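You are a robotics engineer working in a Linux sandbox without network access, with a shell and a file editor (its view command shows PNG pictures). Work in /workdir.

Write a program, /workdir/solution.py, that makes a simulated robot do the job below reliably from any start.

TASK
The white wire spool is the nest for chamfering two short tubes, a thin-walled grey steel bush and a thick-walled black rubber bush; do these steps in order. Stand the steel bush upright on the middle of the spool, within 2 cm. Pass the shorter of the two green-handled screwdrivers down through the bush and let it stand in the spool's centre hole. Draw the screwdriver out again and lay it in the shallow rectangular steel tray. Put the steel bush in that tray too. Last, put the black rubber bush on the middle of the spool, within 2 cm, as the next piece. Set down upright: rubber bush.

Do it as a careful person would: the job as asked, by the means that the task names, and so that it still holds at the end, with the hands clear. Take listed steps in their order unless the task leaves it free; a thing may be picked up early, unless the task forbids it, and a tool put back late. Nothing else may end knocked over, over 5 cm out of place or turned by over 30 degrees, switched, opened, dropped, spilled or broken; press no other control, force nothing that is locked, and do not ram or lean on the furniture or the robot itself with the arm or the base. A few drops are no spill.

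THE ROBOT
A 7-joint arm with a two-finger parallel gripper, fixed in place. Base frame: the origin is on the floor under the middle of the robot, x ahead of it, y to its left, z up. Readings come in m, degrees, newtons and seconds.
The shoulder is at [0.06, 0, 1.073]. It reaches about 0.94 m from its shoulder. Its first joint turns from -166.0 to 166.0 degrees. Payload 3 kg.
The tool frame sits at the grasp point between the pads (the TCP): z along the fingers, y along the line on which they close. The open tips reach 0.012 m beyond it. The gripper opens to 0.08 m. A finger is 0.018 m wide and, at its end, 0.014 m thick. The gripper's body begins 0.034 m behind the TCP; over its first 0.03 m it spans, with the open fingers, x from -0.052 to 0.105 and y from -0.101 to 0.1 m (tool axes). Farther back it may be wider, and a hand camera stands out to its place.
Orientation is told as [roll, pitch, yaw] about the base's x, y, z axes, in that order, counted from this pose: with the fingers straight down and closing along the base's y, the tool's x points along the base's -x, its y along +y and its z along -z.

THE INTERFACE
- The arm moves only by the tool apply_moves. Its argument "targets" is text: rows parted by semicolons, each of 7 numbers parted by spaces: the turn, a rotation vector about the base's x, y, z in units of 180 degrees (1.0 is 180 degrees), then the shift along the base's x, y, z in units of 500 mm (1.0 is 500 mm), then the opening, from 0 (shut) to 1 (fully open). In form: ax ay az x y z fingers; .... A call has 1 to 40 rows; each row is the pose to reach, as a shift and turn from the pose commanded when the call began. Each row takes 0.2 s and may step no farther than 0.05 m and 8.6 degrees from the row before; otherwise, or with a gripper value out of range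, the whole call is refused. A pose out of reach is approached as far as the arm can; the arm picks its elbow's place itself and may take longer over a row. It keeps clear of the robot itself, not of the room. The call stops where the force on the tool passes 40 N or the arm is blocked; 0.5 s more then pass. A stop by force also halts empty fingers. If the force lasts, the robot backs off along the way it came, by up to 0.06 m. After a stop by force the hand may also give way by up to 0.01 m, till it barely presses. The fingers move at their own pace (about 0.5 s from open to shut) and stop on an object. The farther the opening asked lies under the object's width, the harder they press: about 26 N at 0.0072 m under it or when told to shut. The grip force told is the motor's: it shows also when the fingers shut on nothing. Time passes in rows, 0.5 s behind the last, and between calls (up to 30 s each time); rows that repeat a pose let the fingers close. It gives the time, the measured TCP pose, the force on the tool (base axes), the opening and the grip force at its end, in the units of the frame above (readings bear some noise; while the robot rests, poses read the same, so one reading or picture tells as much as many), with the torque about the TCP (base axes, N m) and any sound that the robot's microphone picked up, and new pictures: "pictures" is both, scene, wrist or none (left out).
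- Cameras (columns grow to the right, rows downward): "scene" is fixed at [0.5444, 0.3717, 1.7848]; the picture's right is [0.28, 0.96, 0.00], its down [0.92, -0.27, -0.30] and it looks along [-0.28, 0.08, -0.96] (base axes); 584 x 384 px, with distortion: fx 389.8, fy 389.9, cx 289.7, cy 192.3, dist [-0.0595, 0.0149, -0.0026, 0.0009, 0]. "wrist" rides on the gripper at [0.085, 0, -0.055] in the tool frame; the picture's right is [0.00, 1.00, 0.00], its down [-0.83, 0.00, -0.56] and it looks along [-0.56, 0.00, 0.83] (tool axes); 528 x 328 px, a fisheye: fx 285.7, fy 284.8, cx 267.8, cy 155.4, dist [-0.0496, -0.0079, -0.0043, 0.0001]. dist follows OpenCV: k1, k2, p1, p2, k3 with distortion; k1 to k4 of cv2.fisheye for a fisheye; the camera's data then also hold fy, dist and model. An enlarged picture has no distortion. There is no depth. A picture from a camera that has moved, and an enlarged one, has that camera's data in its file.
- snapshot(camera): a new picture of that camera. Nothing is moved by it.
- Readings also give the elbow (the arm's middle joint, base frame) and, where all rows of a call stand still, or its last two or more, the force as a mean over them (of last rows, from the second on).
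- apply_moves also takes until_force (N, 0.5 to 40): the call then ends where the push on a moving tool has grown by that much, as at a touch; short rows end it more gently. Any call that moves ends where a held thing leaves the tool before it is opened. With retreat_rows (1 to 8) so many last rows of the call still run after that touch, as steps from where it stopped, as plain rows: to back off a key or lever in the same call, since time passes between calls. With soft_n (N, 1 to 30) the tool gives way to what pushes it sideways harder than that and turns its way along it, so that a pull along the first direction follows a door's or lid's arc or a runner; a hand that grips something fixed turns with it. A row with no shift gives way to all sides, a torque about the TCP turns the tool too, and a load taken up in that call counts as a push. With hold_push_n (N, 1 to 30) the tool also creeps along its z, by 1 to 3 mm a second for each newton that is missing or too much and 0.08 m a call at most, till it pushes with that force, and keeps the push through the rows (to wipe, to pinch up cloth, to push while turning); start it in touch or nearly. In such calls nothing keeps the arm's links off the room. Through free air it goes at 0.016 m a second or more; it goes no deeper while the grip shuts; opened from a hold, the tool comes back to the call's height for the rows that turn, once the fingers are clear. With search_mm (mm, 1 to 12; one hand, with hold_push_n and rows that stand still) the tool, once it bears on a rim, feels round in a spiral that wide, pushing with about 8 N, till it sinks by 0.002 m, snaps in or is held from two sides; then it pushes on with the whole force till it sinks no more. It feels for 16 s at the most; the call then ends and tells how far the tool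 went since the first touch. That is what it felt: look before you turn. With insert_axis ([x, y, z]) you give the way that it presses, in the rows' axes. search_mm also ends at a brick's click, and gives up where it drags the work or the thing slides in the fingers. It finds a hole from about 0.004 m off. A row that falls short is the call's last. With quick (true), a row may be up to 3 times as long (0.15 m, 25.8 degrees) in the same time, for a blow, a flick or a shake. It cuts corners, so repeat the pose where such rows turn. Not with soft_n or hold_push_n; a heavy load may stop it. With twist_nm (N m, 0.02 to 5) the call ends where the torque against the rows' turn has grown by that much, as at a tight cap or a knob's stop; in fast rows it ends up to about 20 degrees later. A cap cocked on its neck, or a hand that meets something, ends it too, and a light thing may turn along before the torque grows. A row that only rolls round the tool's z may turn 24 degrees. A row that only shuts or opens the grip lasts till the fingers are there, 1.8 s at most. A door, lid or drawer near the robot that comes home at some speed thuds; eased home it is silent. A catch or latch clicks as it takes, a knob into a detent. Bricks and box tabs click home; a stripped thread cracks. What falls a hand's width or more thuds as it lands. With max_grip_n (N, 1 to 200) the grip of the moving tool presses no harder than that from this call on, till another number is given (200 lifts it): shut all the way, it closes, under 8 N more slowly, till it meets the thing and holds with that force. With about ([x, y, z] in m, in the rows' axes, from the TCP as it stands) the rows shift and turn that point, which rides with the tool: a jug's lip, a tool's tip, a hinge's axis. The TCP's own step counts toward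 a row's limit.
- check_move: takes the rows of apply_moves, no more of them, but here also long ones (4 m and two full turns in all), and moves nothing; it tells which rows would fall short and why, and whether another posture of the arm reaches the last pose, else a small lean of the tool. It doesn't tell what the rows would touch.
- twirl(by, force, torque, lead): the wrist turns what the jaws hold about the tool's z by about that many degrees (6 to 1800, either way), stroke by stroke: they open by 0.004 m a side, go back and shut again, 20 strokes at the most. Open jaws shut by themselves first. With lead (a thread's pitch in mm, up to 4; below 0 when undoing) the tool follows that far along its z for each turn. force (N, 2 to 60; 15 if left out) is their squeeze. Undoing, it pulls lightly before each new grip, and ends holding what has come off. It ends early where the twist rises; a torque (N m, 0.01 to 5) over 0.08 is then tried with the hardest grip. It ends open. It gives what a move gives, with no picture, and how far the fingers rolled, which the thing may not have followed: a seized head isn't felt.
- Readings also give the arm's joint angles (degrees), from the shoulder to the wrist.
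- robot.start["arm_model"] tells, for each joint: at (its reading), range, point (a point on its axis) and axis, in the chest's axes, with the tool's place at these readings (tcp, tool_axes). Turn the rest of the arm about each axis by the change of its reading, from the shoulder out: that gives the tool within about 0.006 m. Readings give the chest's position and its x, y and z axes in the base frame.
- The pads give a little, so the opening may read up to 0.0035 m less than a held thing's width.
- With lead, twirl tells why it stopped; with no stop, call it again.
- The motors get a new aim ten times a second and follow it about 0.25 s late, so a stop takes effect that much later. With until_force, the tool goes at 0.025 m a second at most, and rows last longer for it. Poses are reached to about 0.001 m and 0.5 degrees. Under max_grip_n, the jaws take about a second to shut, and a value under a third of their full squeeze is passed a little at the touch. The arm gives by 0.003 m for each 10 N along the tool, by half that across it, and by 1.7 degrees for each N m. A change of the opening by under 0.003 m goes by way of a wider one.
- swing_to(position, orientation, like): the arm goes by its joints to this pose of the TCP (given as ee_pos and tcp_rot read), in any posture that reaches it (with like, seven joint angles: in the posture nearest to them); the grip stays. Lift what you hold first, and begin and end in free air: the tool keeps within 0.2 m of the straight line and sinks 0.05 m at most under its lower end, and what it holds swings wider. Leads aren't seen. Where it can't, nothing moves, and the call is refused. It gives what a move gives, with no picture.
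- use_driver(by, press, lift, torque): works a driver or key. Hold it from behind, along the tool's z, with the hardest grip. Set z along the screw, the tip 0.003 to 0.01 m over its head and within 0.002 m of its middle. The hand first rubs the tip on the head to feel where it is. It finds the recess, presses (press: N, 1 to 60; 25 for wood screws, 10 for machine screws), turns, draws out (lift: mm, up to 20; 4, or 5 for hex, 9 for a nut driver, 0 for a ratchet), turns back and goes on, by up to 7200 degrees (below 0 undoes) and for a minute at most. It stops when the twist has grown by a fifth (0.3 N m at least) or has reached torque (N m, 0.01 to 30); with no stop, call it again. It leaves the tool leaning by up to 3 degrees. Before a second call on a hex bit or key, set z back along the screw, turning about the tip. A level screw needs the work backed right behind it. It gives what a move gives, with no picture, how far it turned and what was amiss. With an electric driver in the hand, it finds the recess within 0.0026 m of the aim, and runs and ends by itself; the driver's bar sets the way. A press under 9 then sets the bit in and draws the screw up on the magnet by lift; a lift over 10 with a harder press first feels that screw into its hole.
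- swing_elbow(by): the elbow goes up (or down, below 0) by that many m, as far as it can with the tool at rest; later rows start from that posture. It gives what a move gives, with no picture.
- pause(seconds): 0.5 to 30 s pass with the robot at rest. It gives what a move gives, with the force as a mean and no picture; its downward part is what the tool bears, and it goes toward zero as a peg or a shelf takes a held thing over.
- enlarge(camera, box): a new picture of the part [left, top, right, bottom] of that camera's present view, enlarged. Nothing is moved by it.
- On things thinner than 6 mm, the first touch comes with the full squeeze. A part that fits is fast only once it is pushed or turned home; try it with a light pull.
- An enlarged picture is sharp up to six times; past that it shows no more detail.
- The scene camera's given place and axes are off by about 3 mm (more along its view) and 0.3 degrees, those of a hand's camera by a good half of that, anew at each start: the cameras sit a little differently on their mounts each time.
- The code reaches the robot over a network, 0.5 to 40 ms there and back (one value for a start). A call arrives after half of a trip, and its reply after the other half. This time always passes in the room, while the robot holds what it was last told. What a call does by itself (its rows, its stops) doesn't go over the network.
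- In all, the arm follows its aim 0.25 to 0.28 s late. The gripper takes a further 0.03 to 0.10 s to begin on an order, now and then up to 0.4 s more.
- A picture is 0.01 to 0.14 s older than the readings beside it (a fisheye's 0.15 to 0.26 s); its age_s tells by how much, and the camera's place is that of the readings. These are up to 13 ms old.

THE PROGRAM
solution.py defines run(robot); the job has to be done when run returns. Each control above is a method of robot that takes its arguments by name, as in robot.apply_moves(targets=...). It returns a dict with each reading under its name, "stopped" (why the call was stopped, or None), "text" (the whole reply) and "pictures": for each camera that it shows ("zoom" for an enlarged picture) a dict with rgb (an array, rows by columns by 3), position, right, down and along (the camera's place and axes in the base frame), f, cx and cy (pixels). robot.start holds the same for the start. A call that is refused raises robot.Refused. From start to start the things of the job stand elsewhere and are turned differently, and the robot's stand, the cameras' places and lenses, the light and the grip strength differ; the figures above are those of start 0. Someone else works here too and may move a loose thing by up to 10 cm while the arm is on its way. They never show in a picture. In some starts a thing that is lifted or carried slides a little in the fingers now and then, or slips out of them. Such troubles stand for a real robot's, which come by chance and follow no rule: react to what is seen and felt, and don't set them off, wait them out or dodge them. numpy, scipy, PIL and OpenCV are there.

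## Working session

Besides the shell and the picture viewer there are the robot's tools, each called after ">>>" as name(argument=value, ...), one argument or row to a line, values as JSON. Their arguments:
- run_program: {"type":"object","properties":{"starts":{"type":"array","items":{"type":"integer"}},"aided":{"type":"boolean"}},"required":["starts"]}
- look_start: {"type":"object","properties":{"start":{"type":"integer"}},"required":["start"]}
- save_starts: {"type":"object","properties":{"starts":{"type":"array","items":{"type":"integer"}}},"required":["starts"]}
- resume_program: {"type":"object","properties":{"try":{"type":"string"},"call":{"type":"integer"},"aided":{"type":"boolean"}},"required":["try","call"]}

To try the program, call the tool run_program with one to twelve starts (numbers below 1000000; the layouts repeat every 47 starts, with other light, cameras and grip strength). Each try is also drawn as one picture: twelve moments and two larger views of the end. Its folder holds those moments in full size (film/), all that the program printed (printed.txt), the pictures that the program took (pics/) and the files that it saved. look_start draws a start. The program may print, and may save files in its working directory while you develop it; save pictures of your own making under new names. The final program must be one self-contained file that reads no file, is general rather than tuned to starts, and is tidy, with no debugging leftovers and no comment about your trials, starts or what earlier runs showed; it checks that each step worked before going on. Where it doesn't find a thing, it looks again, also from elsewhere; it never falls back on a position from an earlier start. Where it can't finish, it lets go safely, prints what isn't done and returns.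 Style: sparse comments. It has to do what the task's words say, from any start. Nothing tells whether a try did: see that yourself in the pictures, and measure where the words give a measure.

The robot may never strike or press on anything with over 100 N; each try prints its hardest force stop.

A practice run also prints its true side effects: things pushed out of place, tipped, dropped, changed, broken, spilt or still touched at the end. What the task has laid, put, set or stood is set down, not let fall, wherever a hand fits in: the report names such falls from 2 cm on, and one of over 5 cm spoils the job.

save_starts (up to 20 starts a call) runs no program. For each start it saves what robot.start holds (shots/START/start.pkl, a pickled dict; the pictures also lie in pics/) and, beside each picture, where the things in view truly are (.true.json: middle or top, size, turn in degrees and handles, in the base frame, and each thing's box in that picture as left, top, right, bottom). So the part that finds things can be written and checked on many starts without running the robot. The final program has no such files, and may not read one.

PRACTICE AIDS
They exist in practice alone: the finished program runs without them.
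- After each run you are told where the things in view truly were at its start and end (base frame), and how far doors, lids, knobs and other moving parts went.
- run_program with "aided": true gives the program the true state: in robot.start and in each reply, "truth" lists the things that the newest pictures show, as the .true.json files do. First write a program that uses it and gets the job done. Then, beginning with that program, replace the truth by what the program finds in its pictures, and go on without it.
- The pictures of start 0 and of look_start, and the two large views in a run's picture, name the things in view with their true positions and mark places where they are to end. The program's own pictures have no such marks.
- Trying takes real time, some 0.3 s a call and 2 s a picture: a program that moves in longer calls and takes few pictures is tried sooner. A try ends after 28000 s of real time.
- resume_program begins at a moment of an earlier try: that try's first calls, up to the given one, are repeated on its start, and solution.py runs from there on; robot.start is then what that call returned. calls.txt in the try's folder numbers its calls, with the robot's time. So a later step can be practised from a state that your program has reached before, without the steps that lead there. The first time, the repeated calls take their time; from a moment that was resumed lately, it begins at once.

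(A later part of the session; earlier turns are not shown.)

```bash
cd /workdir && wc -l src/*.py && cat src/a_head.py src/b_arm.py
```

```text
  148 src/a_head.py
  169 src/b_arm.py
  118 src/c2_driver.py
  248 src/c3_map.py
  411 src/c_vision.py
  686 src/d_job.py
   15 src/t_ends.py
   76 src/t_log.py
   59 src/t_truth.py
 1930 total
"""Nest a steel bush on the spool, pass a screwdriver through it, clear both into the tray, nest the rubber bush."""
from collections import namedtuple
from contextlib import suppress

import cv2
import numpy as np
from scipy import ndimage, optimize
from scipy.spatial.transform import Rotation

BENCH = 0.76
SPOOL_TOP, SPOOL_RADIUS, HOLE_RADIUS = BENCH + 0.055, 0.056, 0.010
TRAY_FLOOR, TRAY_RIM, TRAY_HALF = BENCH + 0.004, BENCH + 0.025, np.array([0.110, 0.075])

Tube = namedtuple('Tube', 'outer inner height lying_height')
BUSHES = {'steel': Tube(0.016, 0.01385, 0.020, 0.0157), 'rubber': Tube(0.0147, 0.004, 0.026, 0.013)}
# The steel bush's wall is thicker at its foot than at its top.
STEEL_FOOT = Tube(0.0164, 0.0134, 0.020, 0.0157)

# Along the screwdriver, from the middle of its grip toward its tip.
BUTT, COLLAR, TIP, GRIP_RADIUS = -0.023, 0.045, 0.100, 0.010

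NAMES = {'spool': 'spool', 'tray': 'tray', 'steel': 'steel bush', 'rubber': 'rubber bush', 'driver': 'short screwdriver'}
HELD_WIDTH = {'steel': (0.028, 0.035), 'rubber': (0.021, 0.032), 'driver': (0.014, 0.024)}
OPEN_WIDTH = {'steel': 0.050, 'rubber': 0.048, 'driver': 0.040}
FULL_WIDTH = 0.08

CAMERA_PLACE = np.array([0.085, 0.0, -0.055])
CAMERA_ALONG, CAMERA_DOWN = np.array([-0.562, 0.0, 0.827]), np.array([-0.827, 0.0, -0.562])
REACH, WIRE_REACH = 0.98, 0.32

UP = np.array([0.0, 0.0, 1.0])
HAND_DOWN = np.diag([-1.0, 1.0, -1.0])
NO_POINTS = np.empty((0, 3))

Thing = namedtuple('Thing', 'centre axis')
Pose = namedtuple('Pose', 'p R')
Step = namedtuple('Step', 'name placings target words')


class Setback(Exception):
    """A step did not go as planned; the job looks again and goes on from what it sees."""


class Slip(Setback):
    def __init__(self, name):
        super().__init__(f'the {NAMES[name]} slipped out of the fingers')
        self.name = name


class Lost(Exception):
    """A thing of the job is nowhere to be seen."""


def unit(v):
    return v / (np.linalg.norm(v, axis=-1, keepdims=True) + 1e-12)


def heading(degrees):
    a = np.radians(degrees)
    return np.stack([np.cos(a), np.sin(a), np.zeros_like(a)], -1)


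def bearing(v):
    return np.degrees(np.arctan2(v[..., 1], v[..., 0]))


def level_distance(a, b):
    return np.linalg.norm(a[..., :2] - b[..., :2], axis=-1)


def at_height(p, z):
    return np.array([p[0], p[1], z])


def upright(thing):
    return abs(thing.axis[2]) > 0.9


def top_up(thing):
    return thing.axis[2] > 0.9


def hand_axes(azimuth, tilt):
    """Tool axes with the camera toward `azimuth`, and the fingers leaning that way by `tilt`."""
    ahead, t = heading(azimuth), np.radians(tilt)
    x, z = ahead * np.cos(t) + UP * np.sin(t), ahead * np.sin(t) - UP * np.cos(t)
    return np.column_stack([x, np.cross(z, x), z])


def to_tool(pose, thing):
    return Thing(pose.R.T @ (thing.centre - pose.p), pose.R.T @ thing.axis)


def to_room(pose, thing):
    return Thing(pose.p + pose.R @ thing.centre, pose.R @ thing.axis)


def shifted(pose, by):
    return Pose(pose.p + by, pose.R)


def raised(pose, by):
    return shifted(pose, by * UP)


def tray_distance(tray, points):
    """Signed level distance from the tray's rim, below zero inside."""
    offset = points - tray.centre
    q = np.abs(np.stack([offset @ tray.axis, offset @ np.cross(UP, tray.axis)], -1)) - TRAY_HALF
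    return np.linalg.norm(np.maximum(q, 0), axis=-1) + np.minimum(q.max(-1), 0)


def floor_under(things, point):
    if 'spool' in things and level_distance(point, things['spool'].centre) < SPOOL_RADIUS:
        return SPOOL_TOP
    return TRAY_FLOOR if 'tray' in things and tray_distance(things['tray'], point) < 0 else BENCH


def box_points(xs, ys, zs, spacing):
    ranges = [np.linspace(a, b, max(2, int(abs(b - a) / spacing) + 2)) for a, b in (xs, ys, zs)]
    return np.stack(np.meshgrid(*ranges), -1).reshape(-1, 3)


def finger_points(width):
    parts = []
    for side in (1, -1):
        y = side * (width / 2 + np.array([0, 0.014, 0.027]))
        parts += [box_points((-0.009, 0.009), y[:2], (-0.012, 0.012), 0.01),
                  box_points((-0.011, 0.011), y[1:], (-0.034, -0.022), 0.012)]
    return np.vstack(parts)


HAND_POINTS = np.vstack([
    box_points((-0.019, 0.019), (-0.103, 0.103), (-0.034, -0.036), 0.02),
    box_points((-0.031, 0.031), (-0.103, 0.103), (-0.08, -0.12), 0.04),
    box_points((-0.054, -0.03), (-0.017, 0.017), (-0.047, -0.088), 0.025),
    box_points((0.074, 0.098), (-0.014, 0.014), (-0.051, -0.088), 0.025),
    box_points((0.104, 0.109), (-0.014, 0.014), (-0.065, -0.08), 0.03),
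    box_points((-0.045, 0.045), (-0.09, 0.06), (-0.125, -0.17), 0.05)])


def body_spheres(name, thing):
    """Centres and radii of spheres that together stand for a bush or the screwdriver."""
    if name == 'driver':
        along = np.linspace(BUTT + 0.006, TIP - 0.003, 15)
        return thing.centre + along[:, None] * thing.axis, np.where(along < COLLAR - 0.004, GRIP_RADIUS, 0.003)
    tube = BUSHES[name]
    return thing.centre[None], np.array([np.hypot(tube.outer, tube.height / 2)])


class Kinematics:
    def __init__(self, start):
        model, chest = start['arm_model'], np.array(start['chest position'])
        self.zero = np.radians(model['at'])
        self.low, self.high = np.radians(model['range']).T
        self.points, self.axes = np.array(model['point']) + chest, unit(np.array(model['axis']))
        self.tcp, self.tool = np.array(model['tcp']) + chest, np.array(model['tool_axes']).T
        self.shoulder = self.points[1]
        self.skews = np.array([np.cross(np.eye(3), axis) for axis in self.axes])

    def forward(self, q):
        """Tool places, tool axes, joint points and joint axes for a batch of postures."""
        n = len(q)
        R, shift = np.tile(np.eye(3), (n, 1, 1)), np.zeros((n, 3))
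        points, axes = np.empty((n, 7, 3)), np.empty((n, 7, 3))
        for j, skew in enumerate(self.skews):
            points[:, j], axes[:, j] = R @ self.points[j] + shift, R @ self.axes[j]
            angle = (q[:, j] - self.zero[j])[:, None, None]
            R = R @ (np.eye(3) + np.sin(angle) * skew + (1 - np.cos(angle)) * (skew @ skew))
            shift = points[:, j] - R @ self.points[j]
        return R @ self.tcp + shift, R @ self.tool, points, axes

    def solve(self, poses, steps=50):
        """Elbow-up postures for the poses, and how awkward each is (infinite when out of reach)."""
        p, R = np.array([pose.p for pose in poses]), np.array([pose.R for pose in poses])
        middle, half = (self.high + self.low) / 2, (self.high - self.low) / 2
        q = np.tile(np.radians([0.0, 20, 0, 110, 0, 50, 0]), (len(p), 1))
        q[:, 0] = np.radians(bearing(p - 0.2 * R[:, :, 2] - self.shoulder))
        roll = q[:, 0] + np.radians(90 - bearing(R[:, :, 1]))
        q[:, 6] = (roll - middle[6] + np.pi) % (2 * np.pi) - np.pi + middle[6]
        for step in range(steps):
            at, turn, points, axes = self.forward(q)
            error = np.c_[p - at, 0.3 * Rotation.from_matrix(R @ turn.transpose(0, 2, 1)).as_rotvec()]
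            miss = np.linalg.norm(error, axis=1)
            error *= np.minimum(1, 0.1 / (miss + 1e-9))[:, None]
            Jt = np.concatenate([np.cross(axes, at[:, None] - points), 0.3 * axes], 2)
            J = Jt.transpose(0, 2, 1)
            inward = -0.15 * ((q - middle) / half) ** 5 * (step < steps - 10)
            rest = np.linalg.solve(J @ Jt + 6e-4 * np.eye(6), error[..., None] - J @ inward[..., None])
            q = np.clip(q + inward + (Jt @ rest)[..., 0], self.low, self.high)
        room = np.degrees(np.minimum(q - self.low, self.high - q))
        room[:, 3] = np.minimum(room[:, 3], np.degrees(q[:, 3]) - 26)
        cost = np.sum(np.maximum(0, 1 - room / 30) ** 2, 1) * 3 + 0.3 * np.abs(q[:, 2]) + 0.2 * np.abs(q[:, 4])
        return q, np.where((miss < 0.001) & (room.min(1) > 2), cost, np.inf)


def between(a, b, step=0.04, turn=7.0):
    """Evenly spaced poses on the straight way from a to b, without a."""
    spin = Rotation.from_matrix(b.R @ a.R.T).as_rotvec()
    n = int(max(np.linalg.norm(b.p - a.p) / step, np.degrees(np.linalg.norm(spin)) / turn)) + 1
    return [Pose(a.p + (b.p - a.p) * k / n, Rotation.from_rotvec(spin * k / n).as_matrix() @ a.R)
            for k in range(1, n + 1)]


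class Arm:
    def __init__(self, robot):
        self.robot, self.kinematics = robot, Kinematics(robot.start)
        self.held, self.in_hand = None, None
        self.opening = FULL_WIDTH
        self.read(robot.start)
        self.aim = self.pose

    def read(self, reply):
        R = Rotation.from_euler('xyz', reply['tcp_rot'], degrees=True).as_matrix() @ HAND_DOWN
        self.pose = Pose(np.array(reply['ee_pos'], float), R)
        self.joints, self.width = np.radians(reply['joint angles']), reply['gripper_width']

    def rows(self, poses):
        rows, last = [], np.zeros(3)
        for p, R in poses:
            turn = Rotation.from_matrix(R @ self.aim.R.T).as_rotvec()
            last = min(turn, turn - 2 * np.pi * unit(turn), key=lambda option: np.linalg.norm(option - last))
            rows.append([*last / np.pi, *(p - self.aim.p) / 0.5, self.opening / FULL_WIDTH])
        return ';'.join(' '.join(f'{value:.5f}' for value in row) for row in rows)

    def can_follow(self, poses):
        stride = len(poses) // 36 + 1
        try:
            reply = self.robot.check_move(targets=self.rows(poses[:-1:stride] + poses[-1:]))
        except self.robot.Refused:
            return False
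        return 'fall short' not in reply['text']

    def follow(self, poses, **options):
        """Go through the poses; False where something stopped the arm."""
        for first in range(0, len(poses), 24):
            part = poses[first:first + 24]
            reply = self.robot.apply_moves(targets=self.rows(part), **options)
            self.read(reply)
            self.aim = self.pose if reply['stopped'] else part[-1]
            self.check_hold()
            if reply['stopped']:
                return False
        return True

    def check_hold(self):
        if self.held and self.width < 0.6 * HELD_WIDTH[self.held][0]:
            name, self.held = self.held, None
            raise Slip(name)

    def go(self, poses):
        if not self.follow(poses + poses[-1:]):
            raise Setback('the arm was stopped on its way')

    def move(self, pose, step=0.03):
        self.go(between(self.aim, pose, step))

    def settle(self, pose):
        """Move to the pose and take out what the arm falls short of it."""
        self.move(pose, 0.015)
        for _ in range(3):
            if np.linalg.norm(self.pose.p - pose.p) < 0.0008:
                break
            self.aim = Pose(self.pose.p, self.aim.R)
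            self.move(pose, 0.002)

    def lower(self, z, slow_from, force=3.0):
        """Go straight down to the height z, more slowly near the end; True where a touch ended it."""
        near, end = (Pose(at_height(self.aim.p, min(height, self.aim.p[2])), self.aim.R) for height in (slow_from, z))
        return not (self.follow(between(self.aim, near, 0.005), until_force=force)
                    and self.follow(between(near, end, 0.002), until_force=force))

    def rise(self, by, step=0.012):
        self.move(raised(self.aim, by), step)

    def drag(self, by):
        """Slide the hand along while it presses lightly on what is under it."""
        self.follow(between(self.aim, shifted(self.aim, by), 0.004), hold_push_n=4)
        self.aim = Pose(self.pose.p, self.aim.R)

    def swing(self, pose, joints):
        angles = Rotation.from_matrix(pose.R @ HAND_DOWN).as_euler('xyz', degrees=True)
        try:
            reply = self.robot.swing_to(position=pose.p.tolist(), orientation=angles.tolist(),
                                        like=np.degrees(joints).tolist())
        except self.robot.Refused:
            return False
        self.read(reply)
        self.aim = self.pose
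        self.check_hold()
        return not reply['stopped']

    def open(self, width):
        self.held = None
        for self.opening in np.linspace(self.width, width, 3)[1:].clip(0, FULL_WIDTH):
            self.follow([self.aim] * 2)

    def grip(self, name, thing):
        self.opening = 0.0
        self.follow([self.aim] * 4)
        low, high = HELD_WIDTH[name]
        if not low < self.width < high:
            self.open(OPEN_WIDTH[name])
            raise Setback(f'the fingers did not get the {NAMES[name]}')
        centre, axis = to_tool(self.pose, thing)
        self.held, self.in_hand = name, Thing(centre * [1, 0, 1], unit(axis * [1, 0, 1]))

    def wait(self, seconds):
        self.read(self.robot.pause(seconds=seconds))
        self.check_hold()

    def spheres(self, joints=None):
        """Centres and radii of spheres that cover the arm's links."""
        _, _, points, axes = self.kinematics.forward((self.joints if joints is None else joints)[None])
        chain = [self.kinematics.shoulder - 0.3 * UP, *points[0, [1, 3, 5, 6]], points[0, 6] + 0.05 * axes[0, 6]]
        centres = np.vstack([np.linspace(a, b, 8) for a, b in zip(chain, chain[1:])])
        return centres, np.repeat([0.11, 0.12, 0.125, 0.08, 0.06], 8)
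```

```bash
cd /workdir && cat runs/018_start23/log.txt | cut -c1-260 | head -80; cat runs/018_start23/printed.txt
```

```text
   0.0     find_spool ['0.97', '0.17', '-0.07']
   0.0   find spool #-1 True [0.081 0.63  0.815]  [2.1 1.1] tilt 0 [0.76, 0.815]
   0.0     find_tray ['1.02', '0.39', '0.37']
   0.0   find tray #-1 True [0.43  0.662 0.785] [-0.99  0.11  0.  ] [1.3 1.4] tilt None None
   0.0     lying 1.00 [0.034 0.761 0.77 ]
   0.0   find driver #-1 True [0.034 0.761 0.77 ] [-0.94 -0.35  0.  ] [1.3 0.8 0. ] tilt 0 [0.76, 0.78]
   0.0     bush #0 0.63 rubber up [0.334 0.397 0.773]
   0.0     bush #1 0.67 steel up [0.249 0.516 0.77 ]
   0.0   survey ['spool', 'tray', 'steel', 'rubber', 'driver'] missing [] [('spool', array([2.1, 1.1])), ('tray', array([1.3, 1.4])), ('steel', array([2.4, 2.7, 0. ])), ('rubber', array([2. , 2.5, 0. ])), ('driver', array([1.3, 0.8, 0. ]))]
   0.0 look spool (11s)
   0.0    CHECK would fall short: row 5, 6, 7, 8, 9, 10, 11, 12, 13, 14, 15, 16, 17, 18, 19 (row 5: the arm would meet the robot's body; short by 0.021 m and 3.0 degrees; another posture of the arm reaches the last pose)
   0.0    CHECK would fall short: row 5, 6, 7, 8, 9, 10, 11, 12, 13, 14, 15, 16, 17, 18, 19, 20 (row 5: the arm would meet the robot's body; short by 0.019 m and 3.0 degrees; another posture of the arm reaches the last pose)
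   0.0    CHECK would fall short: row 5, 6, 7, 8, 9, 10, 11, 12, 13, 14, 15, 16, 17, 18, 19, 20 (row 5: the arm would meet the robot's body; short by 0.019 m and 3.0 degrees; another posture of the arm reaches the last pose)
   0.0    CHECK would fall short: row 5, 6, 7, 8, 9, 10, 11, 12, 13, 14, 15, 16, 17, 18, 19, 20 (row 5: the arm would meet the robot's body; short by 0.01 m and 1.0 degrees; another posture of the arm reaches the last pose)
   0.0    CHECK would fall short: row 4, 5, 6, 7, 8, 9, 10, 11, 12, 13, 14, 15, 16, 17, 18, 19, 20, 21 (row 4: the arm would meet the robot's body; short by 0.01 m and 2.0 degrees; another posture of the arm reaches the last pose)
   0.0    CHECK would fall short: row 5, 6, 7, 8, 9, 10, 11, 12, 13, 14, 15, 16, 17, 18, 19 (row 5: the arm would meet the robot's body; short by 0.021 m and 4.0 degrees; another posture of the arm reaches the last pose)
   0.0    CHECK would fall short: row 4, 5, 6, 7, 8, 9, 10, 11, 12, 13, 14, 15, 16, 17, 18, 19, 20 (row 4: the arm would meet the robot's body; short by 0.009 m and 2.0 degrees; another posture of the arm reaches the last pose)
   0.0    CHECK would fall short: row 5, 7, 10, 11, 12, 13, 14, 15, 16, 17, 18, 19, 20, 21 (row 5: the arm would meet the robot's body; short by 0.019 m and 3.0 degrees; another posture of the arm reaches the last pose)
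   0.0    CHECK would fall short: row 5, 9, 10, 11, 12, 13, 14, 15, 16, 17, 18, 19, 20, 21 (row 5: the arm would meet the robot's body; short by 0.021 m and 4.0 degrees; another posture of the arm reaches the last pose)
   0.0    CHECK would fall short: row 5, 7, 8, 9, 10, 11, 12, 13, 14, 15, 16, 17, 18, 19 (row 5: the arm would meet the robot's body; short by 0.011 m and 1.0 degrees; another posture of the arm reaches the last pose)
   0.0    CHECK would fall short: row 5, 9, 10, 11, 12, 13, 14, 15, 16, 17, 18, 19, 20, 21 (row 5: the arm would meet the robot's body; short by 0.018 m and 3.0 degrees; another posture of the arm reaches the last pose)
   0.0    CHECK would fall short: row 6, 10, 11, 12, 13, 14, 15, 16, 17, 18, 19 (row 6: the arm would meet the robot's body; short by 0.022 m and 2.0 degrees; another posture of the arm reaches the last pose)
   0.0    CHECK would fall short: row 5, 9, 10, 11, 12, 13, 14, 15, 16, 17, 18, 19, 20, 21, 22, 23 (row 5: the arm would meet the robot's body; short by 0.008 m and 2.0 degrees; another posture of the arm reaches the last pose)
   0.0    CHECK would fall short: row 6, 11, 12, 13, 14, 15, 16, 17, 18, 19 (row 6: the arm would meet the robot's body; short by 0.01 m and 2.0 degrees; another posture of the arm reaches the last pose)
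   0.0    CHECK would fall short: row 7, 13, 14, 15, 16, 17, 18, 19, 20, 21 (row 7: the arm would meet the robot's body; short by 0.016 m and 3.0 degrees; another posture of the arm reaches the last pose)
   0.0    CHECK would fall short: row 12, 13, 14, 15, 16, 17, 18, 19, 20, 21, 22, 23, 24 (row 12: the arm would meet the robot's body; short by 0.009 m and 2.0 degrees; another posture of the arm reaches the last pose)
   6.4   DRAWCLEAR [-0.081  0.437  1.066] [ 11. -82.  65. 129.  68. 104.  58.]
   6.4    CHECK would fall short: row 9, 10, 11, 12, 13, 14, 15, 16, 17, 18, 19, 20, 21, 22, 23, 24, 25, 26, 27 (row 9: the arm would meet the robot's body; short by 0.005 m and 1.0 degrees; another posture of the arm reaches the last pose)
   6.4    CHECK would fall short: row 8, 9, 10, 11, 12, 13, 14, 15, 16, 17, 18, 19, 20, 21, 22, 23, 24, 25, 26, 27 (row 8: the arm would meet the robot's body; short by 0.008 m and 3.0 degrees; another posture of the arm reaches the last pose)
   6.4    CHECK would fall short: row 8, 9, 10, 11, 12, 13, 14, 15, 16, 17, 18, 19, 20, 21, 22, 23, 24, 25, 26, 27, 28, 29 (row 8: the arm would meet the robot's body; short by 0.004 m and 2.0 degrees; another posture of the arm reaches the last 
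   6.4    CHECK would fall short: row 10, 11, 12, 13, 14, 15, 16, 17, 18, 19, 20, 21, 22, 23, 24, 25, 26, 27, 28 (row 10: the arm would meet the robot's body; short by 0.01 m and 2.0 degrees; another posture of the arm reaches the last pose)
   6.4    CHECK would fall short: row 6, 7, 8, 9, 10, 11, 12, 13, 14, 15, 16, 17, 18, 19, 20, 21, 22, 23, 24, 25, 26, 27, 28, 29, 30 (row 6: the arm would meet the robot's body; short by 0.004 m and 2.0 degrees; another posture of the arm reaches
   6.4    CHECK would fall short: row 8, 9, 10, 11, 12, 13, 14, 15, 16, 17, 18, 19, 20, 21, 22, 23, 24, 25, 26 (row 8: the arm would meet the robot's body; short by 0.01 m and 5.0 degrees; another posture of the arm reaches the last pose)
   6.4    CHECK would fall short: row 4, 5, 6, 7, 8, 9, 10, 11, 12, 13, 14, 15, 16, 17, 18, 19, 20, 21, 22, 23, 24, 25, 26, 27, 28 (row 4: the arm would meet the robot's body; short by 0.005 m and 3.0 degrees; another posture of the arm reaches t
   6.4    CHECK would fall short: row 9, 10, 11, 12, 13, 14, 15, 16, 17, 18, 19, 20, 21, 22, 23, 24, 25, 26, 27, 28, 29, 30 (row 9: the arm would meet the robot's body; short by 0.008 m and 3.0 degrees; another posture of the arm reaches the last
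   6.4    CHECK would fall short: row 8, 9, 10, 11, 12, 13, 14, 15, 16, 17, 18, 19, 20, 21, 22, 23, 24, 25, 26, 27, 28, 29, 30, 31 (row 8: the arm would meet the robot's body; short by 0.005 m and 3.0 degrees; another posture of the arm reaches t
   6.4    CHECK would fall short: row 11, 12, 13, 14, 15, 16, 17, 18, 19, 20, 21, 22, 23, 24, 25, 26, 27, 28 (row 11: the arm would meet the robot's body; short by 0.012 m and 2.0 degrees; another posture of the arm reaches the last pose)
   6.4    CHECK would fall short: row 10, 11, 12, 13, 14, 15, 16, 17, 18, 19, 20, 21, 22, 23, 24, 25, 26, 27, 28, 29, 30, 31, 32 (row 10: the arm would meet the robot's body; short by 0.007 m and 2.0 degrees; another posture of the arm reaches th
   6.4    CHECK would fall short: row 11, 12, 13, 14, 15, 16, 17, 18, 19, 20, 21, 22, 23, 24, 25, 26, 27, 28, 29 (row 11: the arm would meet the robot's body; short by 0.006 m and 1.0 degrees; another posture of the arm reaches the last pose)
   6.4    CHECK would fall short: row 10, 11, 12, 13, 14, 15, 16, 17, 18, 19, 20, 21, 22, 23, 24, 25, 26, 27, 28, 29, 30, 31, 32, 33, 34 (row 10: the arm would meet the robot's body; short by 0.008 m and 3.0 degrees; another posture of the arm re
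   6.4    CHECK would fall short: row 12, 13, 14, 15, 16, 17, 18, 19, 20, 21, 22, 23, 24, 25, 26, 27, 28 (row 12: the arm would meet the robot's body; short by 0.012 m and 2.0 degrees; another posture of the arm reaches the last pose)
   6.4    CHECK would fall short: row 12, 13, 14, 15, 16, 17, 18, 19, 20, 21, 22, 23, 24, 25, 26, 27, 28 (row 12: the arm would meet the robot's body; short by 0.012 m and 2.0 degrees; another posture of the arm reaches the last pose)
   6.4    CHECK would fall short: row 12, 13, 14, 15, 16, 17, 18, 19, 20, 21, 22, 23, 24, 25, 26, 27, 28, 29, 30 (row 12: the arm would meet the robot's body; short by 0.004 m and 1.0 degrees; another posture of the arm reaches the last pose)
   8.4   DRAWCLEAR [-0.035  0.432  1.066] [  1. -96.  60. 131.  74. 117.  48.]
   8.4   swing False
   8.4   swing False
   8.4   swing False
   8.4   swing False
   8.4   swing False
   8.4   swing False
   8.4   swing False
   8.4   swing False
   8.4   swing False
   8.4   swing False
   8.4   swing False
   8.4   swing False
   8.4   swing False
   8.4   swing False
   8.4   swing False
   8.4   swing False
   8.4 recover the arm found no way there (66s)
   8.4 look spool (66s)
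   8.4    CHECK would fall short: row 1, 2, 3, 4, 5, 6, 7, 8, 9, 10, 11, 12, 13, 14, 15, 16, 17, 18, 19, 20, 21, 22, 23, 24, 25, 26, 27, 28, 29, 30 (row 1: the arm would meet the robot's body; short by 0.016 m and 4.0 degrees; another posture of 
   8.4    CHECK would fall short: row 1, 2, 3, 4, 5, 6, 7, 8, 9, 10, 11, 12, 13, 14, 15, 16, 17, 18, 19, 20, 21, 22, 23, 24, 25, 26, 27, 28, 29, 30 (row 1: the arm would meet the robot's body; short by 0.017 m and 5.0 degrees; another posture of 
   8.4    CHECK would fall short: row 1, 2, 3, 4, 5, 6, 7, 8, 9, 10, 11, 12, 13, 14, 15, 16, 17, 18, 19, 20, 21, 22, 23, 24, 25, 26, 27, 28, 29, 30, 31 (row 1: the arm would meet the robot's body; short by 0.017 m and 4.0 degrees; another posture
   8.4    CHECK would fall short: row 1, 2, 3, 4, 5, 6, 7, 8, 9, 10, 11, 12, 13, 14, 15, 16, 17, 18, 19, 20, 21, 22, 23, 24, 25, 26, 27, 28, 29, 30, 31, 32, 33 (row 1: the arm would meet the robot's body; short by 0.018 m and 3.0 degrees; another
   8.4    CHECK would fall short: row 1, 2, 3, 4, 5, 6, 7, 8, 9, 10, 11, 12, 13, 14, 15, 16, 17, 18, 19, 20, 21, 22, 23, 24, 25, 26, 27, 28, 29, 30 (row 1: the arm would meet the robot's body; short by 0.018 m and 4.0 degrees; another posture of 
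   8.4    CHECK would fall short: row 1, 2, 3, 4, 5, 6, 7, 8, 9, 10, 11, 12, 13, 14, 15, 16, 17, 18, 19, 20, 21, 22, 23, 24, 25, 26, 27, 28, 29, 30, 31 (row 1: the arm would meet the robot's body; short by 0.018 m and 4.0 degrees; another posture
   8.4    CHECK would fall short: row 1, 2, 3, 4, 5, 6, 7, 8, 9, 10, 11, 12, 13, 14, 15, 16, 17, 18, 19, 20, 21, 22, 23, 24, 25, 26, 27, 28, 29, 30, 31, 32, 33, 34, 35 (row 1: the arm would meet the robot's body; short by 0.008 m and 1.0 degrees;
   8.4    CHECK would fall short: row 1, 2, 3, 4, 5, 6, 7, 8, 9, 10, 11, 12, 13, 14, 15, 16, 17, 18, 19, 20, 21, 22, 23, 24, 25, 26, 27, 28, 29, 30, 31, 32 (row 1: the arm would meet the robot's body; short by 0.019 m and 3.0 degrees; another pos
   8.4    CHECK would fall short: row 1, 2, 3, 4, 5, 6, 7, 8, 9, 10, 11, 12, 13, 14, 15, 16, 17, 18, 19, 20, 21, 22, 23, 24, 25, 26, 27, 28, 29, 30, 31, 32, 33, 34 (row 1: the arm would meet the robot's body; short by 0.009 m and 1.0 degrees; ano
   8.4    CHECK would fall short: row 1, 2, 3, 4, 5, 6, 7, 8, 9, 10, 11, 12, 13, 14, 15, 16, 17, 18, 19, 20, 21, 22, 23, 24, 25, 26, 27, 28, 29, 30, 31, 32 (row 1: the arm would meet the robot's body; short by 0.011 m and 2.0 degrees; another pos
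   8.4    CHECK would fall short: row 9, 10, 11, 12, 13, 14, 15, 16, 17, 18, 19 (row 9: the arm would meet the robot's body; short by 0.022 m and 3.0 degrees; another posture of the arm reaches the last pose)
   8.4    CHECK would fall short: row 1, 2, 3, 4, 5, 6, 7, 8, 9, 10, 11, 12, 13, 14, 15, 16, 17, 18, 19, 20, 21, 22, 23, 24 (row 1: the arm would meet the robot's body; short by 0.022 m and 3.0 degrees; another posture of the arm reaches the last
   8.4    CHECK would fall short: row 1, 2, 3, 4, 5, 6, 7, 8, 9, 10, 11, 12, 13, 14, 15, 16, 17, 18, 19, 20, 21, 22, 23, 24 (row 1: the arm would meet the robot's body; short by 0.022 m and 3.0 degrees; another posture of the arm reaches the last
   8.4    CHECK would fall short: row 9, 10, 11, 12, 13, 14, 15, 16, 17, 18, 19, 20 (row 9: the arm would meet the robot's body; short by 0.011 m and 2.0 degrees; another posture of the arm reaches the last pose)
   8.4    CHECK would fall short: row 1, 2, 3, 4, 5, 6, 7, 8, 9, 10, 11, 12, 13, 14, 15, 16, 17, 18, 19, 20, 21, 22, 23, 24 (row 1: the arm would meet the robot's body; short by 0.024 m and 3.0 degrees; another posture of the arm reaches the last
   8.4    CHECK would fall short: row 18, 19, 20, 21, 22, 23, 24, 25, 26, 27, 28, 29, 30, 31, 32, 33, 34 (row 18: the arm would meet the robot's body; short by 0.012 m and 2.0 degrees; another posture of the arm reaches the last pose)
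   9.9   DRAWCLEAR [-0.035  0.432  1.066] [  1. -96.  60. 131.  74. 117.  48.]
   9.9    CHECK would fall short: row 1, 2, 3, 4, 5, 6, 7, 8, 9, 10, 11, 12, 13, 14, 15, 16, 17, 18, 19, 20, 21, 22, 23, 24, 25, 26, 27, 28, 29, 30 (row 1: the arm would meet the robot's body; short by 0.02 m and 4.0 degrees; another posture of t
the arm found no way there; trying again
the arm found no way there; trying again
the arm found no way there; trying again
the arm found no way there; trying again
the arm found no way there; trying again
the arm found no way there; trying again
the arm found no way there; trying again
the arm found no way there; trying again
the arm found no way there; trying again
the arm found no way there; trying again
Giving up: the arm found no way there.
Not done: stand the steel bush on the spool.
Not done: stand the screwdriver in the spool.
Not done: lay the screwdriver in the tray.
Not done: put the steel bush in the tray.
Not done: stand the rubber bush on the spool.
```

```bash
cd /workdir && cat src/d_job.py | head -400
```

```text
CLUTTER_TOP, TRAVEL_HEIGHT, SWING_HEIGHT = BENCH + 0.16, SPOOL_TOP + 0.015, BENCH + 0.30
WORST_COST, MOST_SETTLING = 14.0, 26
# Degrees by which the screwdriver is taken to have sagged in the fingers, attempt by attempt.
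SAG_GUESSES = (0, 6, 12)


def stacked(poses):
    return np.array([pose.p for pose in poses]), np.array([pose.R for pose in poses])


def nearest(poses, pose):
    return min(poses, key=lambda other: np.linalg.norm(other.p - pose.p) + 0.1 * np.linalg.norm(other.R - pose.R))


class Planner:
    """Picks hand poses that are in reach and clear of things, and takes the arm to them."""

    def __init__(self, arm, eyes):
        self.arm, self.eyes, self.things, self.map = arm, eyes, eyes.things, eyes.map

    def solids(self, points, skip=None):
        """For each thing on the bench: its name, the points' level distance from it, and its top."""
        for name, thing in self.things.items():
            if name in (skip, self.arm.held):
                continue
            if name == 'spool':
                yield name, level_distance(points, thing.centre) - SPOOL_RADIUS, SPOOL_TOP
            elif name == 'tray':
                yield name, np.abs(tray_distance(thing, points) + 0.004) - 0.004, TRAY_RIM
            elif name == 'driver':
                centres, radii = body_spheres(name, thing)
                gaps = level_distance(points[..., None, :], centres[::2]) - radii[::2]
                yield name, gaps.min(-1), (centres[:, 2] + radii).max()
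            else:
                tube = BUSHES[name]
                yield name, level_distance(points, thing.centre) - tube.outer - 0.002, thing.centre[2] + tube.outer
        yield 'clutter', self.map.read(self.map.to_tall, points), CLUTTER_TOP

    def gaps(self, poses, shape, skip=None):
        """For each thing, how near the shape comes to it at each pose of the hand."""
        p, R = stacked(poses)
        points = p[:, None] + shape @ R.transpose(0, 2, 1)
        for name, distance, top in self.solids(points, skip):
            above = points[..., 2] - top
            yield name, np.where((distance > 0) & (above > 0), np.hypot(distance, above), np.maximum(distance, above)).min(1)

    def crowding(self, poses, name, width):
        """Cost of the hand's nearness to things while it takes or leaves the named one."""
        p, R = stacked(poses)
        cost = 1000 * np.maximum(0, BENCH + 0.008 - p[:, 2] - (R[:, 2] @ HAND_POINTS.T).min(1))
        for shape, near in ((finger_points(width), 0.012), (HAND_POINTS, 0.03)):
            for other, gap in self.gaps(poses, shape, name):
                cost += 1.5 * np.clip(1 - gap / near, 0, 1.3) ** 2
                cost += np.minimum(4, 100 * np.maximum(0, -gap)) if other == 'clutter' else 2500 * np.maximum(0, 0.001 - gap)
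        return cost

    def snagging(self, poses, name):
        """Cost of the fingers' closing on the loose wire as they take the thing."""
        p, R = stacked(poses)
        closing = unit(R[:, :, 1] * [1, 1, 0])
        x, y = (np.abs(way @ self.eyes.strands.T - np.sum(way * p, 1)[:, None]) for way in (np.cross(UP, closing), closing))
        half = OPEN_WIDTH[name] / 2
        depth = np.minimum((0.02 - x) / 0.01, np.minimum(y - half + 0.014, half + 0.01 - y) / 0.005)
        return 7 * np.minimum(1, depth.max(1, initial=0))

    def hindrance(self, poses, name):
        return self.crowding(poses, name, OPEN_WIDTH[name]) + self.snagging(poses, name)

    def rate(self, poses, name, width=None):
        joints, cost = self.arm.kinematics.solve(poses + [raised(pose, 0.09) for pose in poses])
        n = len(poses)
        return joints[:n], np.maximum(cost[:n], cost[n:]) + self.crowding(poses, name, OPEN_WIDTH[name] if width is None else width)

    def best_drag(self, name, grasps):
        """The slide over its floor after which the thing is easiest to take, and the cost of both."""
        thing = self.things[name]
        shifts = np.vstack([length * heading(np.arange(0, 360, 20)) for length in (0.03, 0.06, 0.09)])
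        centres, radii = body_spheres(name, thing)
        ways = centres + shifts[:, None, None] * np.linspace(0, 1, 7)[:, None, None]
        cost = 15 * np.linalg.norm(shifts, axis=1)
        for distance in [self.map.inward(ways) - 0.03] + [distance for _, distance, _ in self.solids(ways, name)]:
            room = (distance - radii).min(2)
            cost += 1000 * np.maximum(0, np.minimum(room[:, :1], 0.005) - room).max(1)
        if not upright(thing):
            cost += (1 if name == 'driver' else 4) * np.linalg.norm(np.cross(unit(shifts), thing.axis), axis=1)
        for i, shift in enumerate(shifts):
            cost[i] += self.hindrance([shifted(pose, shift) for pose in grasps], name).min() if cost[i] < 8 else np.inf
        return shifts[np.argmin(cost)], cost.min()

    def ranked(self, joints, cost):
        order = np.argsort(cost + 0.25 * np.abs(joints - self.arm.joints).sum(1))
        order = [i for i in order if cost[i] < WORST_COST]
        if not order:
            raise Setback('no hand pose is both in reach and clear')
        return order

    def hand_shape(self):
        arm = self.arm
        load = [thing_hull(arm.held, arm.in_hand, 0.0)[::3]] if arm.held else []
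        return np.vstack([HAND_POINTS, finger_points(max(arm.width, arm.opening)), *load])

    def route(self, goal, joints):
        """Poses along a straight way in joint space, raised until the hand and its load clear everything."""
        arm = self.arm
        start = arm.aim
        n = int(max(np.degrees(np.abs(joints - arm.joints).max()) / 4, np.linalg.norm(goal.p - start.p) / 0.022)) + 2
        if n <= 8:
            p, R = stacked([start] + between(start, goal, 0.02, 4))
        else:
            p, R = arm.kinematics.forward(np.linspace(arm.joints, joints, n))[:2]
            p += np.linspace(start.p - p[0], goal.p - p[-1], n)
            R[0], R[-1] = start.R, goal.R
        steps = np.arange(len(p))
        if arm.held:
            inward = np.clip(0.09 - self.map.inward(p), 0, 0.02 * np.minimum(steps, steps[::-1]))
            p += inward[:, None] * self.map.edge.axis
        offsets = self.hand_shape() @ R.transpose(0, 2, 1)
        tops = np.full(offsets.shape[:2], TRAVEL_HEIGHT if level_distance(p, start.p).max() > 0.03 else BENCH + 0.015)
        for _, distance, top in self.solids(p[:, None] + offsets):
            tops = np.where(distance < 0.025, np.maximum(tops, top + 0.018), tops)
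        needed = (tops - offsets[..., 2]).max(1)
        heights = (needed - 0.012 * np.maximum(0, np.abs(steps - steps[:, None]) - 1)).max(1)
        p[:, 2] = np.maximum(heights, np.linspace(start.p[2], goal.p[2], len(p)))
        corners = [start, *map(Pose, p, R), goal]
        return [pose for a, b in zip(corners, corners[1:]) if not (np.allclose(a.p, b.p) and np.allclose(a.R, b.R))
                for pose in between(a, b, 0.035)] or [goal]

    def draw_clear(self):
        """Take the hand up, and without turning it toward the free air in front of the robot."""
        arm, (p, R) = self.arm, self.arm.aim
        high = Pose(at_height(p, max(p[2], SWING_HEIGHT)), R)
        outward = unit(unit((p - arm.kinematics.shoulder) * [1, 1, 0]) + 0.6 * self.map.edge.axis)
        free = Pose(at_height(arm.kinematics.shoulder + 0.55 * outward, SWING_HEIGHT), R)
        arm.follow(between(arm.aim, high) + between(high, free))

    def reach(self, poses, joints, order, above=0.0):
        """Bring the hand `above` the first pose that the arm can get to, and return that pose."""
        arm, choices = self.arm, order[:8] + order[8:40:4]
        for _ in range(2):
            for i in choices:
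                goal = raised(poses[i], above)
                way = self.route(goal, joints[i])
                if arm.can_follow(way + between(goal, poses[i])):
                    arm.go(way)
                    return poses[i]
            self.draw_clear()
        for i in choices:
            goal = raised(poses[i], above)
            high = Pose(at_height(goal.p, max(goal.p[2], SWING_HEIGHT)), goal.R)
            if arm.swing(high, joints[i]) and arm.can_follow(between(high, poses[i])):
                arm.move(goal)
                return poses[i]
        raise Setback('the arm found no way there')

    def face(self, name, target, distance, near=None, dislike=None):
        """Point the hand camera at the target, in a posture close to `near`; `dislike` rates sights and tool axes."""
        arm, poses, sights = self.arm, [], []
        for side in (-0.45, 0.45) if arm.held == 'driver' and name != 'tray' else (0,):
            ray = unit(CAMERA_ALONG + [0, side, 0] - 0.1 * CAMERA_DOWN)
            for R in (hand_axes(azimuth, tilt) for tilt in (0, 12, 24, 35, 45) for azimuth in range(0, 360, 15)):
                poses.append(Pose(target - R @ (CAMERA_PLACE + distance * ray), R))
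                sights.append(R @ ray)
        sights = np.array(sights)
        joints, cost = arm.kinematics.solve(poses)
        cost = 0.5 * cost + np.abs(joints - (arm.joints if near is None else near)).sum(1)
        for other, gap in self.gaps(poses, self.hand_shape()):
            cost += np.maximum(0, 0.025 - gap) * (150 if other == 'clutter' else 1500)
        if target[2] < SPOOL_TOP and 'spool' in self.things:
            passing = target + sights * (SPOOL_TOP - target[2]) / sights[:, 2:]
            cost += 150 * np.maximum(0, SPOOL_RADIUS + 0.025 - level_distance(passing, self.things['spool'].centre))
        if arm.held:
            cost += 40 * np.maximum(0, 0.06 - self.map.inward(stacked(poses)[0]))
        if dislike:
            cost += dislike(sights, stacked(poses)[1])
        self.reach(poses, joints, [i for i in np.argsort(cost) if np.isfinite(cost[i])])

    def park(self, side):
        """Draw the hand back from over the bench, to one side."""
        arm = self.arm
        azimuth = bearing(self.map.edge.axis) + side * 55
        poses = [Pose(arm.kinematics.shoulder + 0.34 * heading(azimuth) + 0.03 * UP, hand_axes(azimuth + turn, 0))
                 for turn in range(0, 360, 45)]
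        joints, cost = arm.kinematics.solve(poses)
        self.reach(poses, joints, self.ranked(joints, cost))


def other_sight(sight):
    return lambda sights, axes: 60 * np.maximum(0, sights @ sight - 0.86)


def other_side(earlier):
    return lambda sights, axes: sum(15 * np.maximum(0, axes[:, :, 1] @ R[:, 1] + 0.1) for R in earlier)


def from_above(sights, axes):
    return 200 * (1 + sights[:, 2])


def finger_reach(R, width):
    """How far the fingers' lowest corner lies under the TCP."""
    return -(finger_points(width) @ R[2]).min()


def standing_tilt(axis):
    """The hand's tilt at which an axis in the hand points straight up."""
    return np.degrees(np.arctan2(axis[0], -axis[2]))


def lying_tilt(axis):
    return standing_tilt(axis) % 180 - 90


def tilt_range(floor):
    return (-68, 68) if floor == SPOOL_TOP else (-25, 45)


def can_stand(name, in_hand, floor):
    low, high = tilt_range(floor)
    return name in BUSHES and low - MOST_SETTLING < standing_tilt(in_hand.axis) < high + MOST_SETTLING


def settling_cost(name, axis):
    """Cost of letting a thing go with its axis like this; a bush is laid on its side only to be turned over."""
    pitch = np.degrees(np.arctan2(axis[2], np.hypot(*axis[:2])))
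    if name == 'driver':
        return 0.25 * min(abs(pitch), 90 + pitch)
    if pitch > 90 - MOST_SETTLING:
        return 0.1 * (90 - pitch)
    return 4 + 0.1 * abs(pitch) if abs(pitch) < MOST_SETTLING else np.inf


def resting_pose(name, in_hand, spot, floor, azimuth):
    """The hand's pose as the held thing, standing or lying as the grip allows, meets the floor to settle on the spot."""
    standing = can_stand(name, in_hand, floor)
    tilt = standing_tilt(in_hand.axis) if standing else lying_tilt(in_hand.axis)
    R = hand_axes(azimuth, np.clip(tilt, *tilt_range(floor)))
    axis = R @ in_hand.axis
    if name == 'driver':
        spot, sink = spot - axis * (BUTT + TIP) / 2, GRIP_RADIUS
    else:
        radius, half = BUSHES[name].outer, BUSHES[name].height / 2
        sink = abs(axis[2]) * half + np.hypot(*axis[:2]) * radius
        if standing:
            spot = spot + axis * (half + radius * np.hypot(*axis[:2]) / 2)
    return Pose(at_height(spot, floor + sink) - R @ in_hand.centre, R)


def grasps(name, thing, floor):
    """Ways to take the thing, in groups that leave it sitting alike in the hand, each with its own cost."""
    width = OPEN_WIDTH[name]
    if name in BUSHES and upright(thing):
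        for tilt in (0, 12, 24, 35, 45, -15, -25):
            axes = [hand_axes(azimuth, tilt) for azimuth in range(0, 360, 15)]
            z = floor + finger_reach(axes[0], width) + (0.005 if name == 'rubber' else 0.003)
            yield [Pose(at_height(thing.centre, z), R) for R in axes], np.full(len(axes), abs(tilt) / 60)
        return
    radius = GRIP_RADIUS if name == 'driver' else BUSHES[name].outer
    leans = np.array([0, 20, 25, 30, 35, 40, 45, -20, -45] if name == 'driver' else [0, 35, 45, -25])
    level = unit(np.cross(thing.axis, UP + 1e-4))
    sides = [np.cos(turn) * level + np.sin(turn) * np.cross(thing.axis, level) for turn in np.radians(range(0, 360, 10))]
    for lean in np.radians([*leans, *leans + 180]):
        poses, bias = [], []
        for y in sides:
            normal = np.cross(thing.axis, y)
            R = np.column_stack([np.cos(lean) * thing.axis - np.sin(lean) * normal, y,
                                 np.sin(lean) * thing.axis + np.cos(lean) * normal])
            if abs(y[2]) < 0.2 and R[2, 2] < -0.38:
                ahead = normal * np.sign(np.cos(lean))
                p = thing.centre - ahead * max(0, 0.012 * abs(np.cos(lean)) + 0.009 * abs(np.sin(lean)) + 0.0025 - radius)
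                poses.append(Pose(at_height(p, max(p[2], floor + finger_reach(R, width) + 0.002)), R))
                bias.append(max(0, 22 * abs(y[2]) - 0.8) * (0.3 if upright(thing) else 1))
        if poses:
            yield poses, np.array(bias)


class Job:
    """Works out from what it sees which step is due, and does it."""

    def __init__(self, robot):
        self.arm = Arm(robot)
        self.eyes = Eyes(robot, self.arm)
        self.plan = Planner(self.arm, self.eyes)
        self.things = self.eyes.things
        self.set_down, self.fresh = set(), set()
        self.driver_stood = False
        self.failures = self.detours = self.drags = 0

    # Finding things

    def search(self, names):
        """Look all over the bench: with the scene camera while the arm keeps aside, then with the hand camera."""
        eyes, plan = self.eyes, self.plan
        first = np.sign(np.cross(eyes.map.edge.axis, self.arm.pose.p - self.arm.kinematics.shoulder)[2]) or 1
        for side in (first, -first):
            plan.park(side)
            view = eyes.shoot('scene')
            names = eyes.survey(view, names)
            eyes.map.add(view, self.things)
            if not names:
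                return
        along = np.cross(UP, eyes.map.edge.axis)
        for u, v in ((0.4, 0.1), (0.13, 0.1), (-0.13, 0.1), (-0.4, 0.1), (-0.25, 0.33), (0, 0.35), (0.25, 0.33)):
            target = eyes.map.edge.centre + u * along + v * eyes.map.edge.axis
            plan.face(None, target, 0.32)
            view = eyes.shoot()
            names = [name for name in names if not eyes.find(name, view, target, 0.22)]
            if not names:
                return
        raise Lost(' and '.join(f'the {NAMES[name]}' for name in names) + ' could not be found')

    def survey(self):
        eyes = self.eyes
        view = eyes.masked('scene', eyes.robot.start['pictures']['scene'])
        missing = eyes.survey(view, list(NAMES))
        if eyes.map.add(view, self.things) > 0.004 or missing:
            self.search(missing)

    def look(self, name, near=None, dislike=None):
        """Find the thing afresh with the hand camera, from elsewhere too if need be; return the view that shows it."""
        eyes, misses = self.eyes, 0
        for _ in range(12):
            target = self.things[name].centre
            self.plan.face(name, target, 0.30 if name == 'tray' or misses % 3 == 2 else 0.19, near, dislike)
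            view = eyes.shoot()
            on_spool = name != 'spool' and level_distance(target, self.things['spool'].centre) < SPOOL_RADIUS
            if on_spool and eyes.find('spool', view, target, 0.15):
                self.fresh.add('spool')
            if eyes.find(name, view, self.things[name].centre, 0.3 if misses % 3 == 2 else 0.16):
                if level_distance(self.things[name].centre, target) < 0.035:
                    self.fresh.add(name)
                    return view
                dislike = None
                continue
            dislike, near, misses = other_sight(unit(target - view.eye)), None, misses + 1
            if misses % 3 == 0:
                if self.arm.held:
                    self.put(self.on_bench, None)
                self.search([name])
        raise Lost(f'the {NAMES[name]} could not be made out')

    def gauge(self):
        """Look at the spool from three sides, to learn how the hand camera sits."""
        for _ in range(2):
            sightings = []
            for _ in range(3):
                view = self.look('spool', dislike=other_side([R for _, _, R in sightings]))
                sightings.append((self.things['spool'].centre, view, self.arm.pose.R))
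            centre = self.eyes.learn_mount(sightings)
            if centre is not None:
                self.things['spool'] = Thing(at_height(centre, SPOOL_TOP), UP)
                return

    # Where a held thing may go: hand poses, and a cost for each

    def on_spool(self, name, in_hand):
        if not can_stand(name, in_hand, SPOOL_TOP):
            return [], 0.0
        return [resting_pose(name, in_hand, self.things['spool'].centre, SPOOL_TOP, azimuth) for azimuth in range(0, 360, 15)], 0.0

    def in_hole(self, name, in_hand):
        tilt = standing_tilt(-in_hand.axis)
        if not -80 < tilt < -15:
            return [], 0.0
        tip = at_height(self.things['steel'].centre, BENCH)
        axes = [hand_axes(azimuth, tilt) for azimuth in range(0, 360, 10)]
        return [Pose(tip - R @ (in_hand.centre + TIP * in_hand.axis), R) for R in axes], min(abs(tilt + 51) / 12, 2)

    def in_tray(self, name, in_hand):
        tray, poses, bias = self.things['tray'], [], []
        others = np.vstack([body_spheres(other, self.things[other])[0] for other in ('steel', 'rubber', 'driver') if other != name])
        if name == 'driver':
            turns = np.array([0, 25, 50, 130, 155, 180, 205, 230, 310, 335])
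            spots = [(u, v) for u in (-0.025, 0, 0.025) for v in (-0.025, 0, 0.025)]
        elif can_stand(name, in_hand, TRAY_FLOOR):
            turns = np.arange(0, 360, 45)
            spots = [(u, v) for u in np.linspace(-0.072, 0.072, 5) for v in (-0.037, 0, 0.037)]
        else:
            return [], 0.0
        for u, v in spots:
            for azimuth in bearing(tray.axis) + turns:
                pose = resting_pose(name, in_hand, tray.centre + u * tray.axis + v * np.cross(UP, tray.axis), TRAY_FLOOR, azimuth)
                centres, radii = body_spheres(name, to_room(pose, in_hand))
                rim = -(tray_distance(tray, centres) + radii).max()
                apart = level_distance(centres[:, None], others).min()
                if rim > 0.014 and apart > 0.035:
                    poses.append(pose)
                    bias.append(max(0, 1 - rim / 0.035) + 2 * max(0, 1 - apart / 0.065))
        return poses, np.array(bias)

    def on_bench(self, name, in_hand):
        """Clear places on the bench, from which the thing is easily taken up again."""
        bench, near = self.eyes.map, self.things[name].centre if self.arm.held is None else self.arm.pose.p
        spots = at_height(near, BENCH) + box_points((-0.28, 0.28), (-0.28, 0.28), (0, 0), 0.04)[::2]
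        ways = heading(np.arange(0, 360, 30))
        spots, ways = np.repeat(spots, len(ways), 0), np.tile(ways, (len(spots), 1))
        body = spots[:, None] + ways[:, None] * np.linspace(-0.06, 0.06, 5)[:, None] * (name == 'driver')
        room = np.minimum(bench.inward(body) - 0.02, bench.read(bench.to_used, body) + 0.015)
        for other, distance, _ in self.plan.solids(body, name):
```

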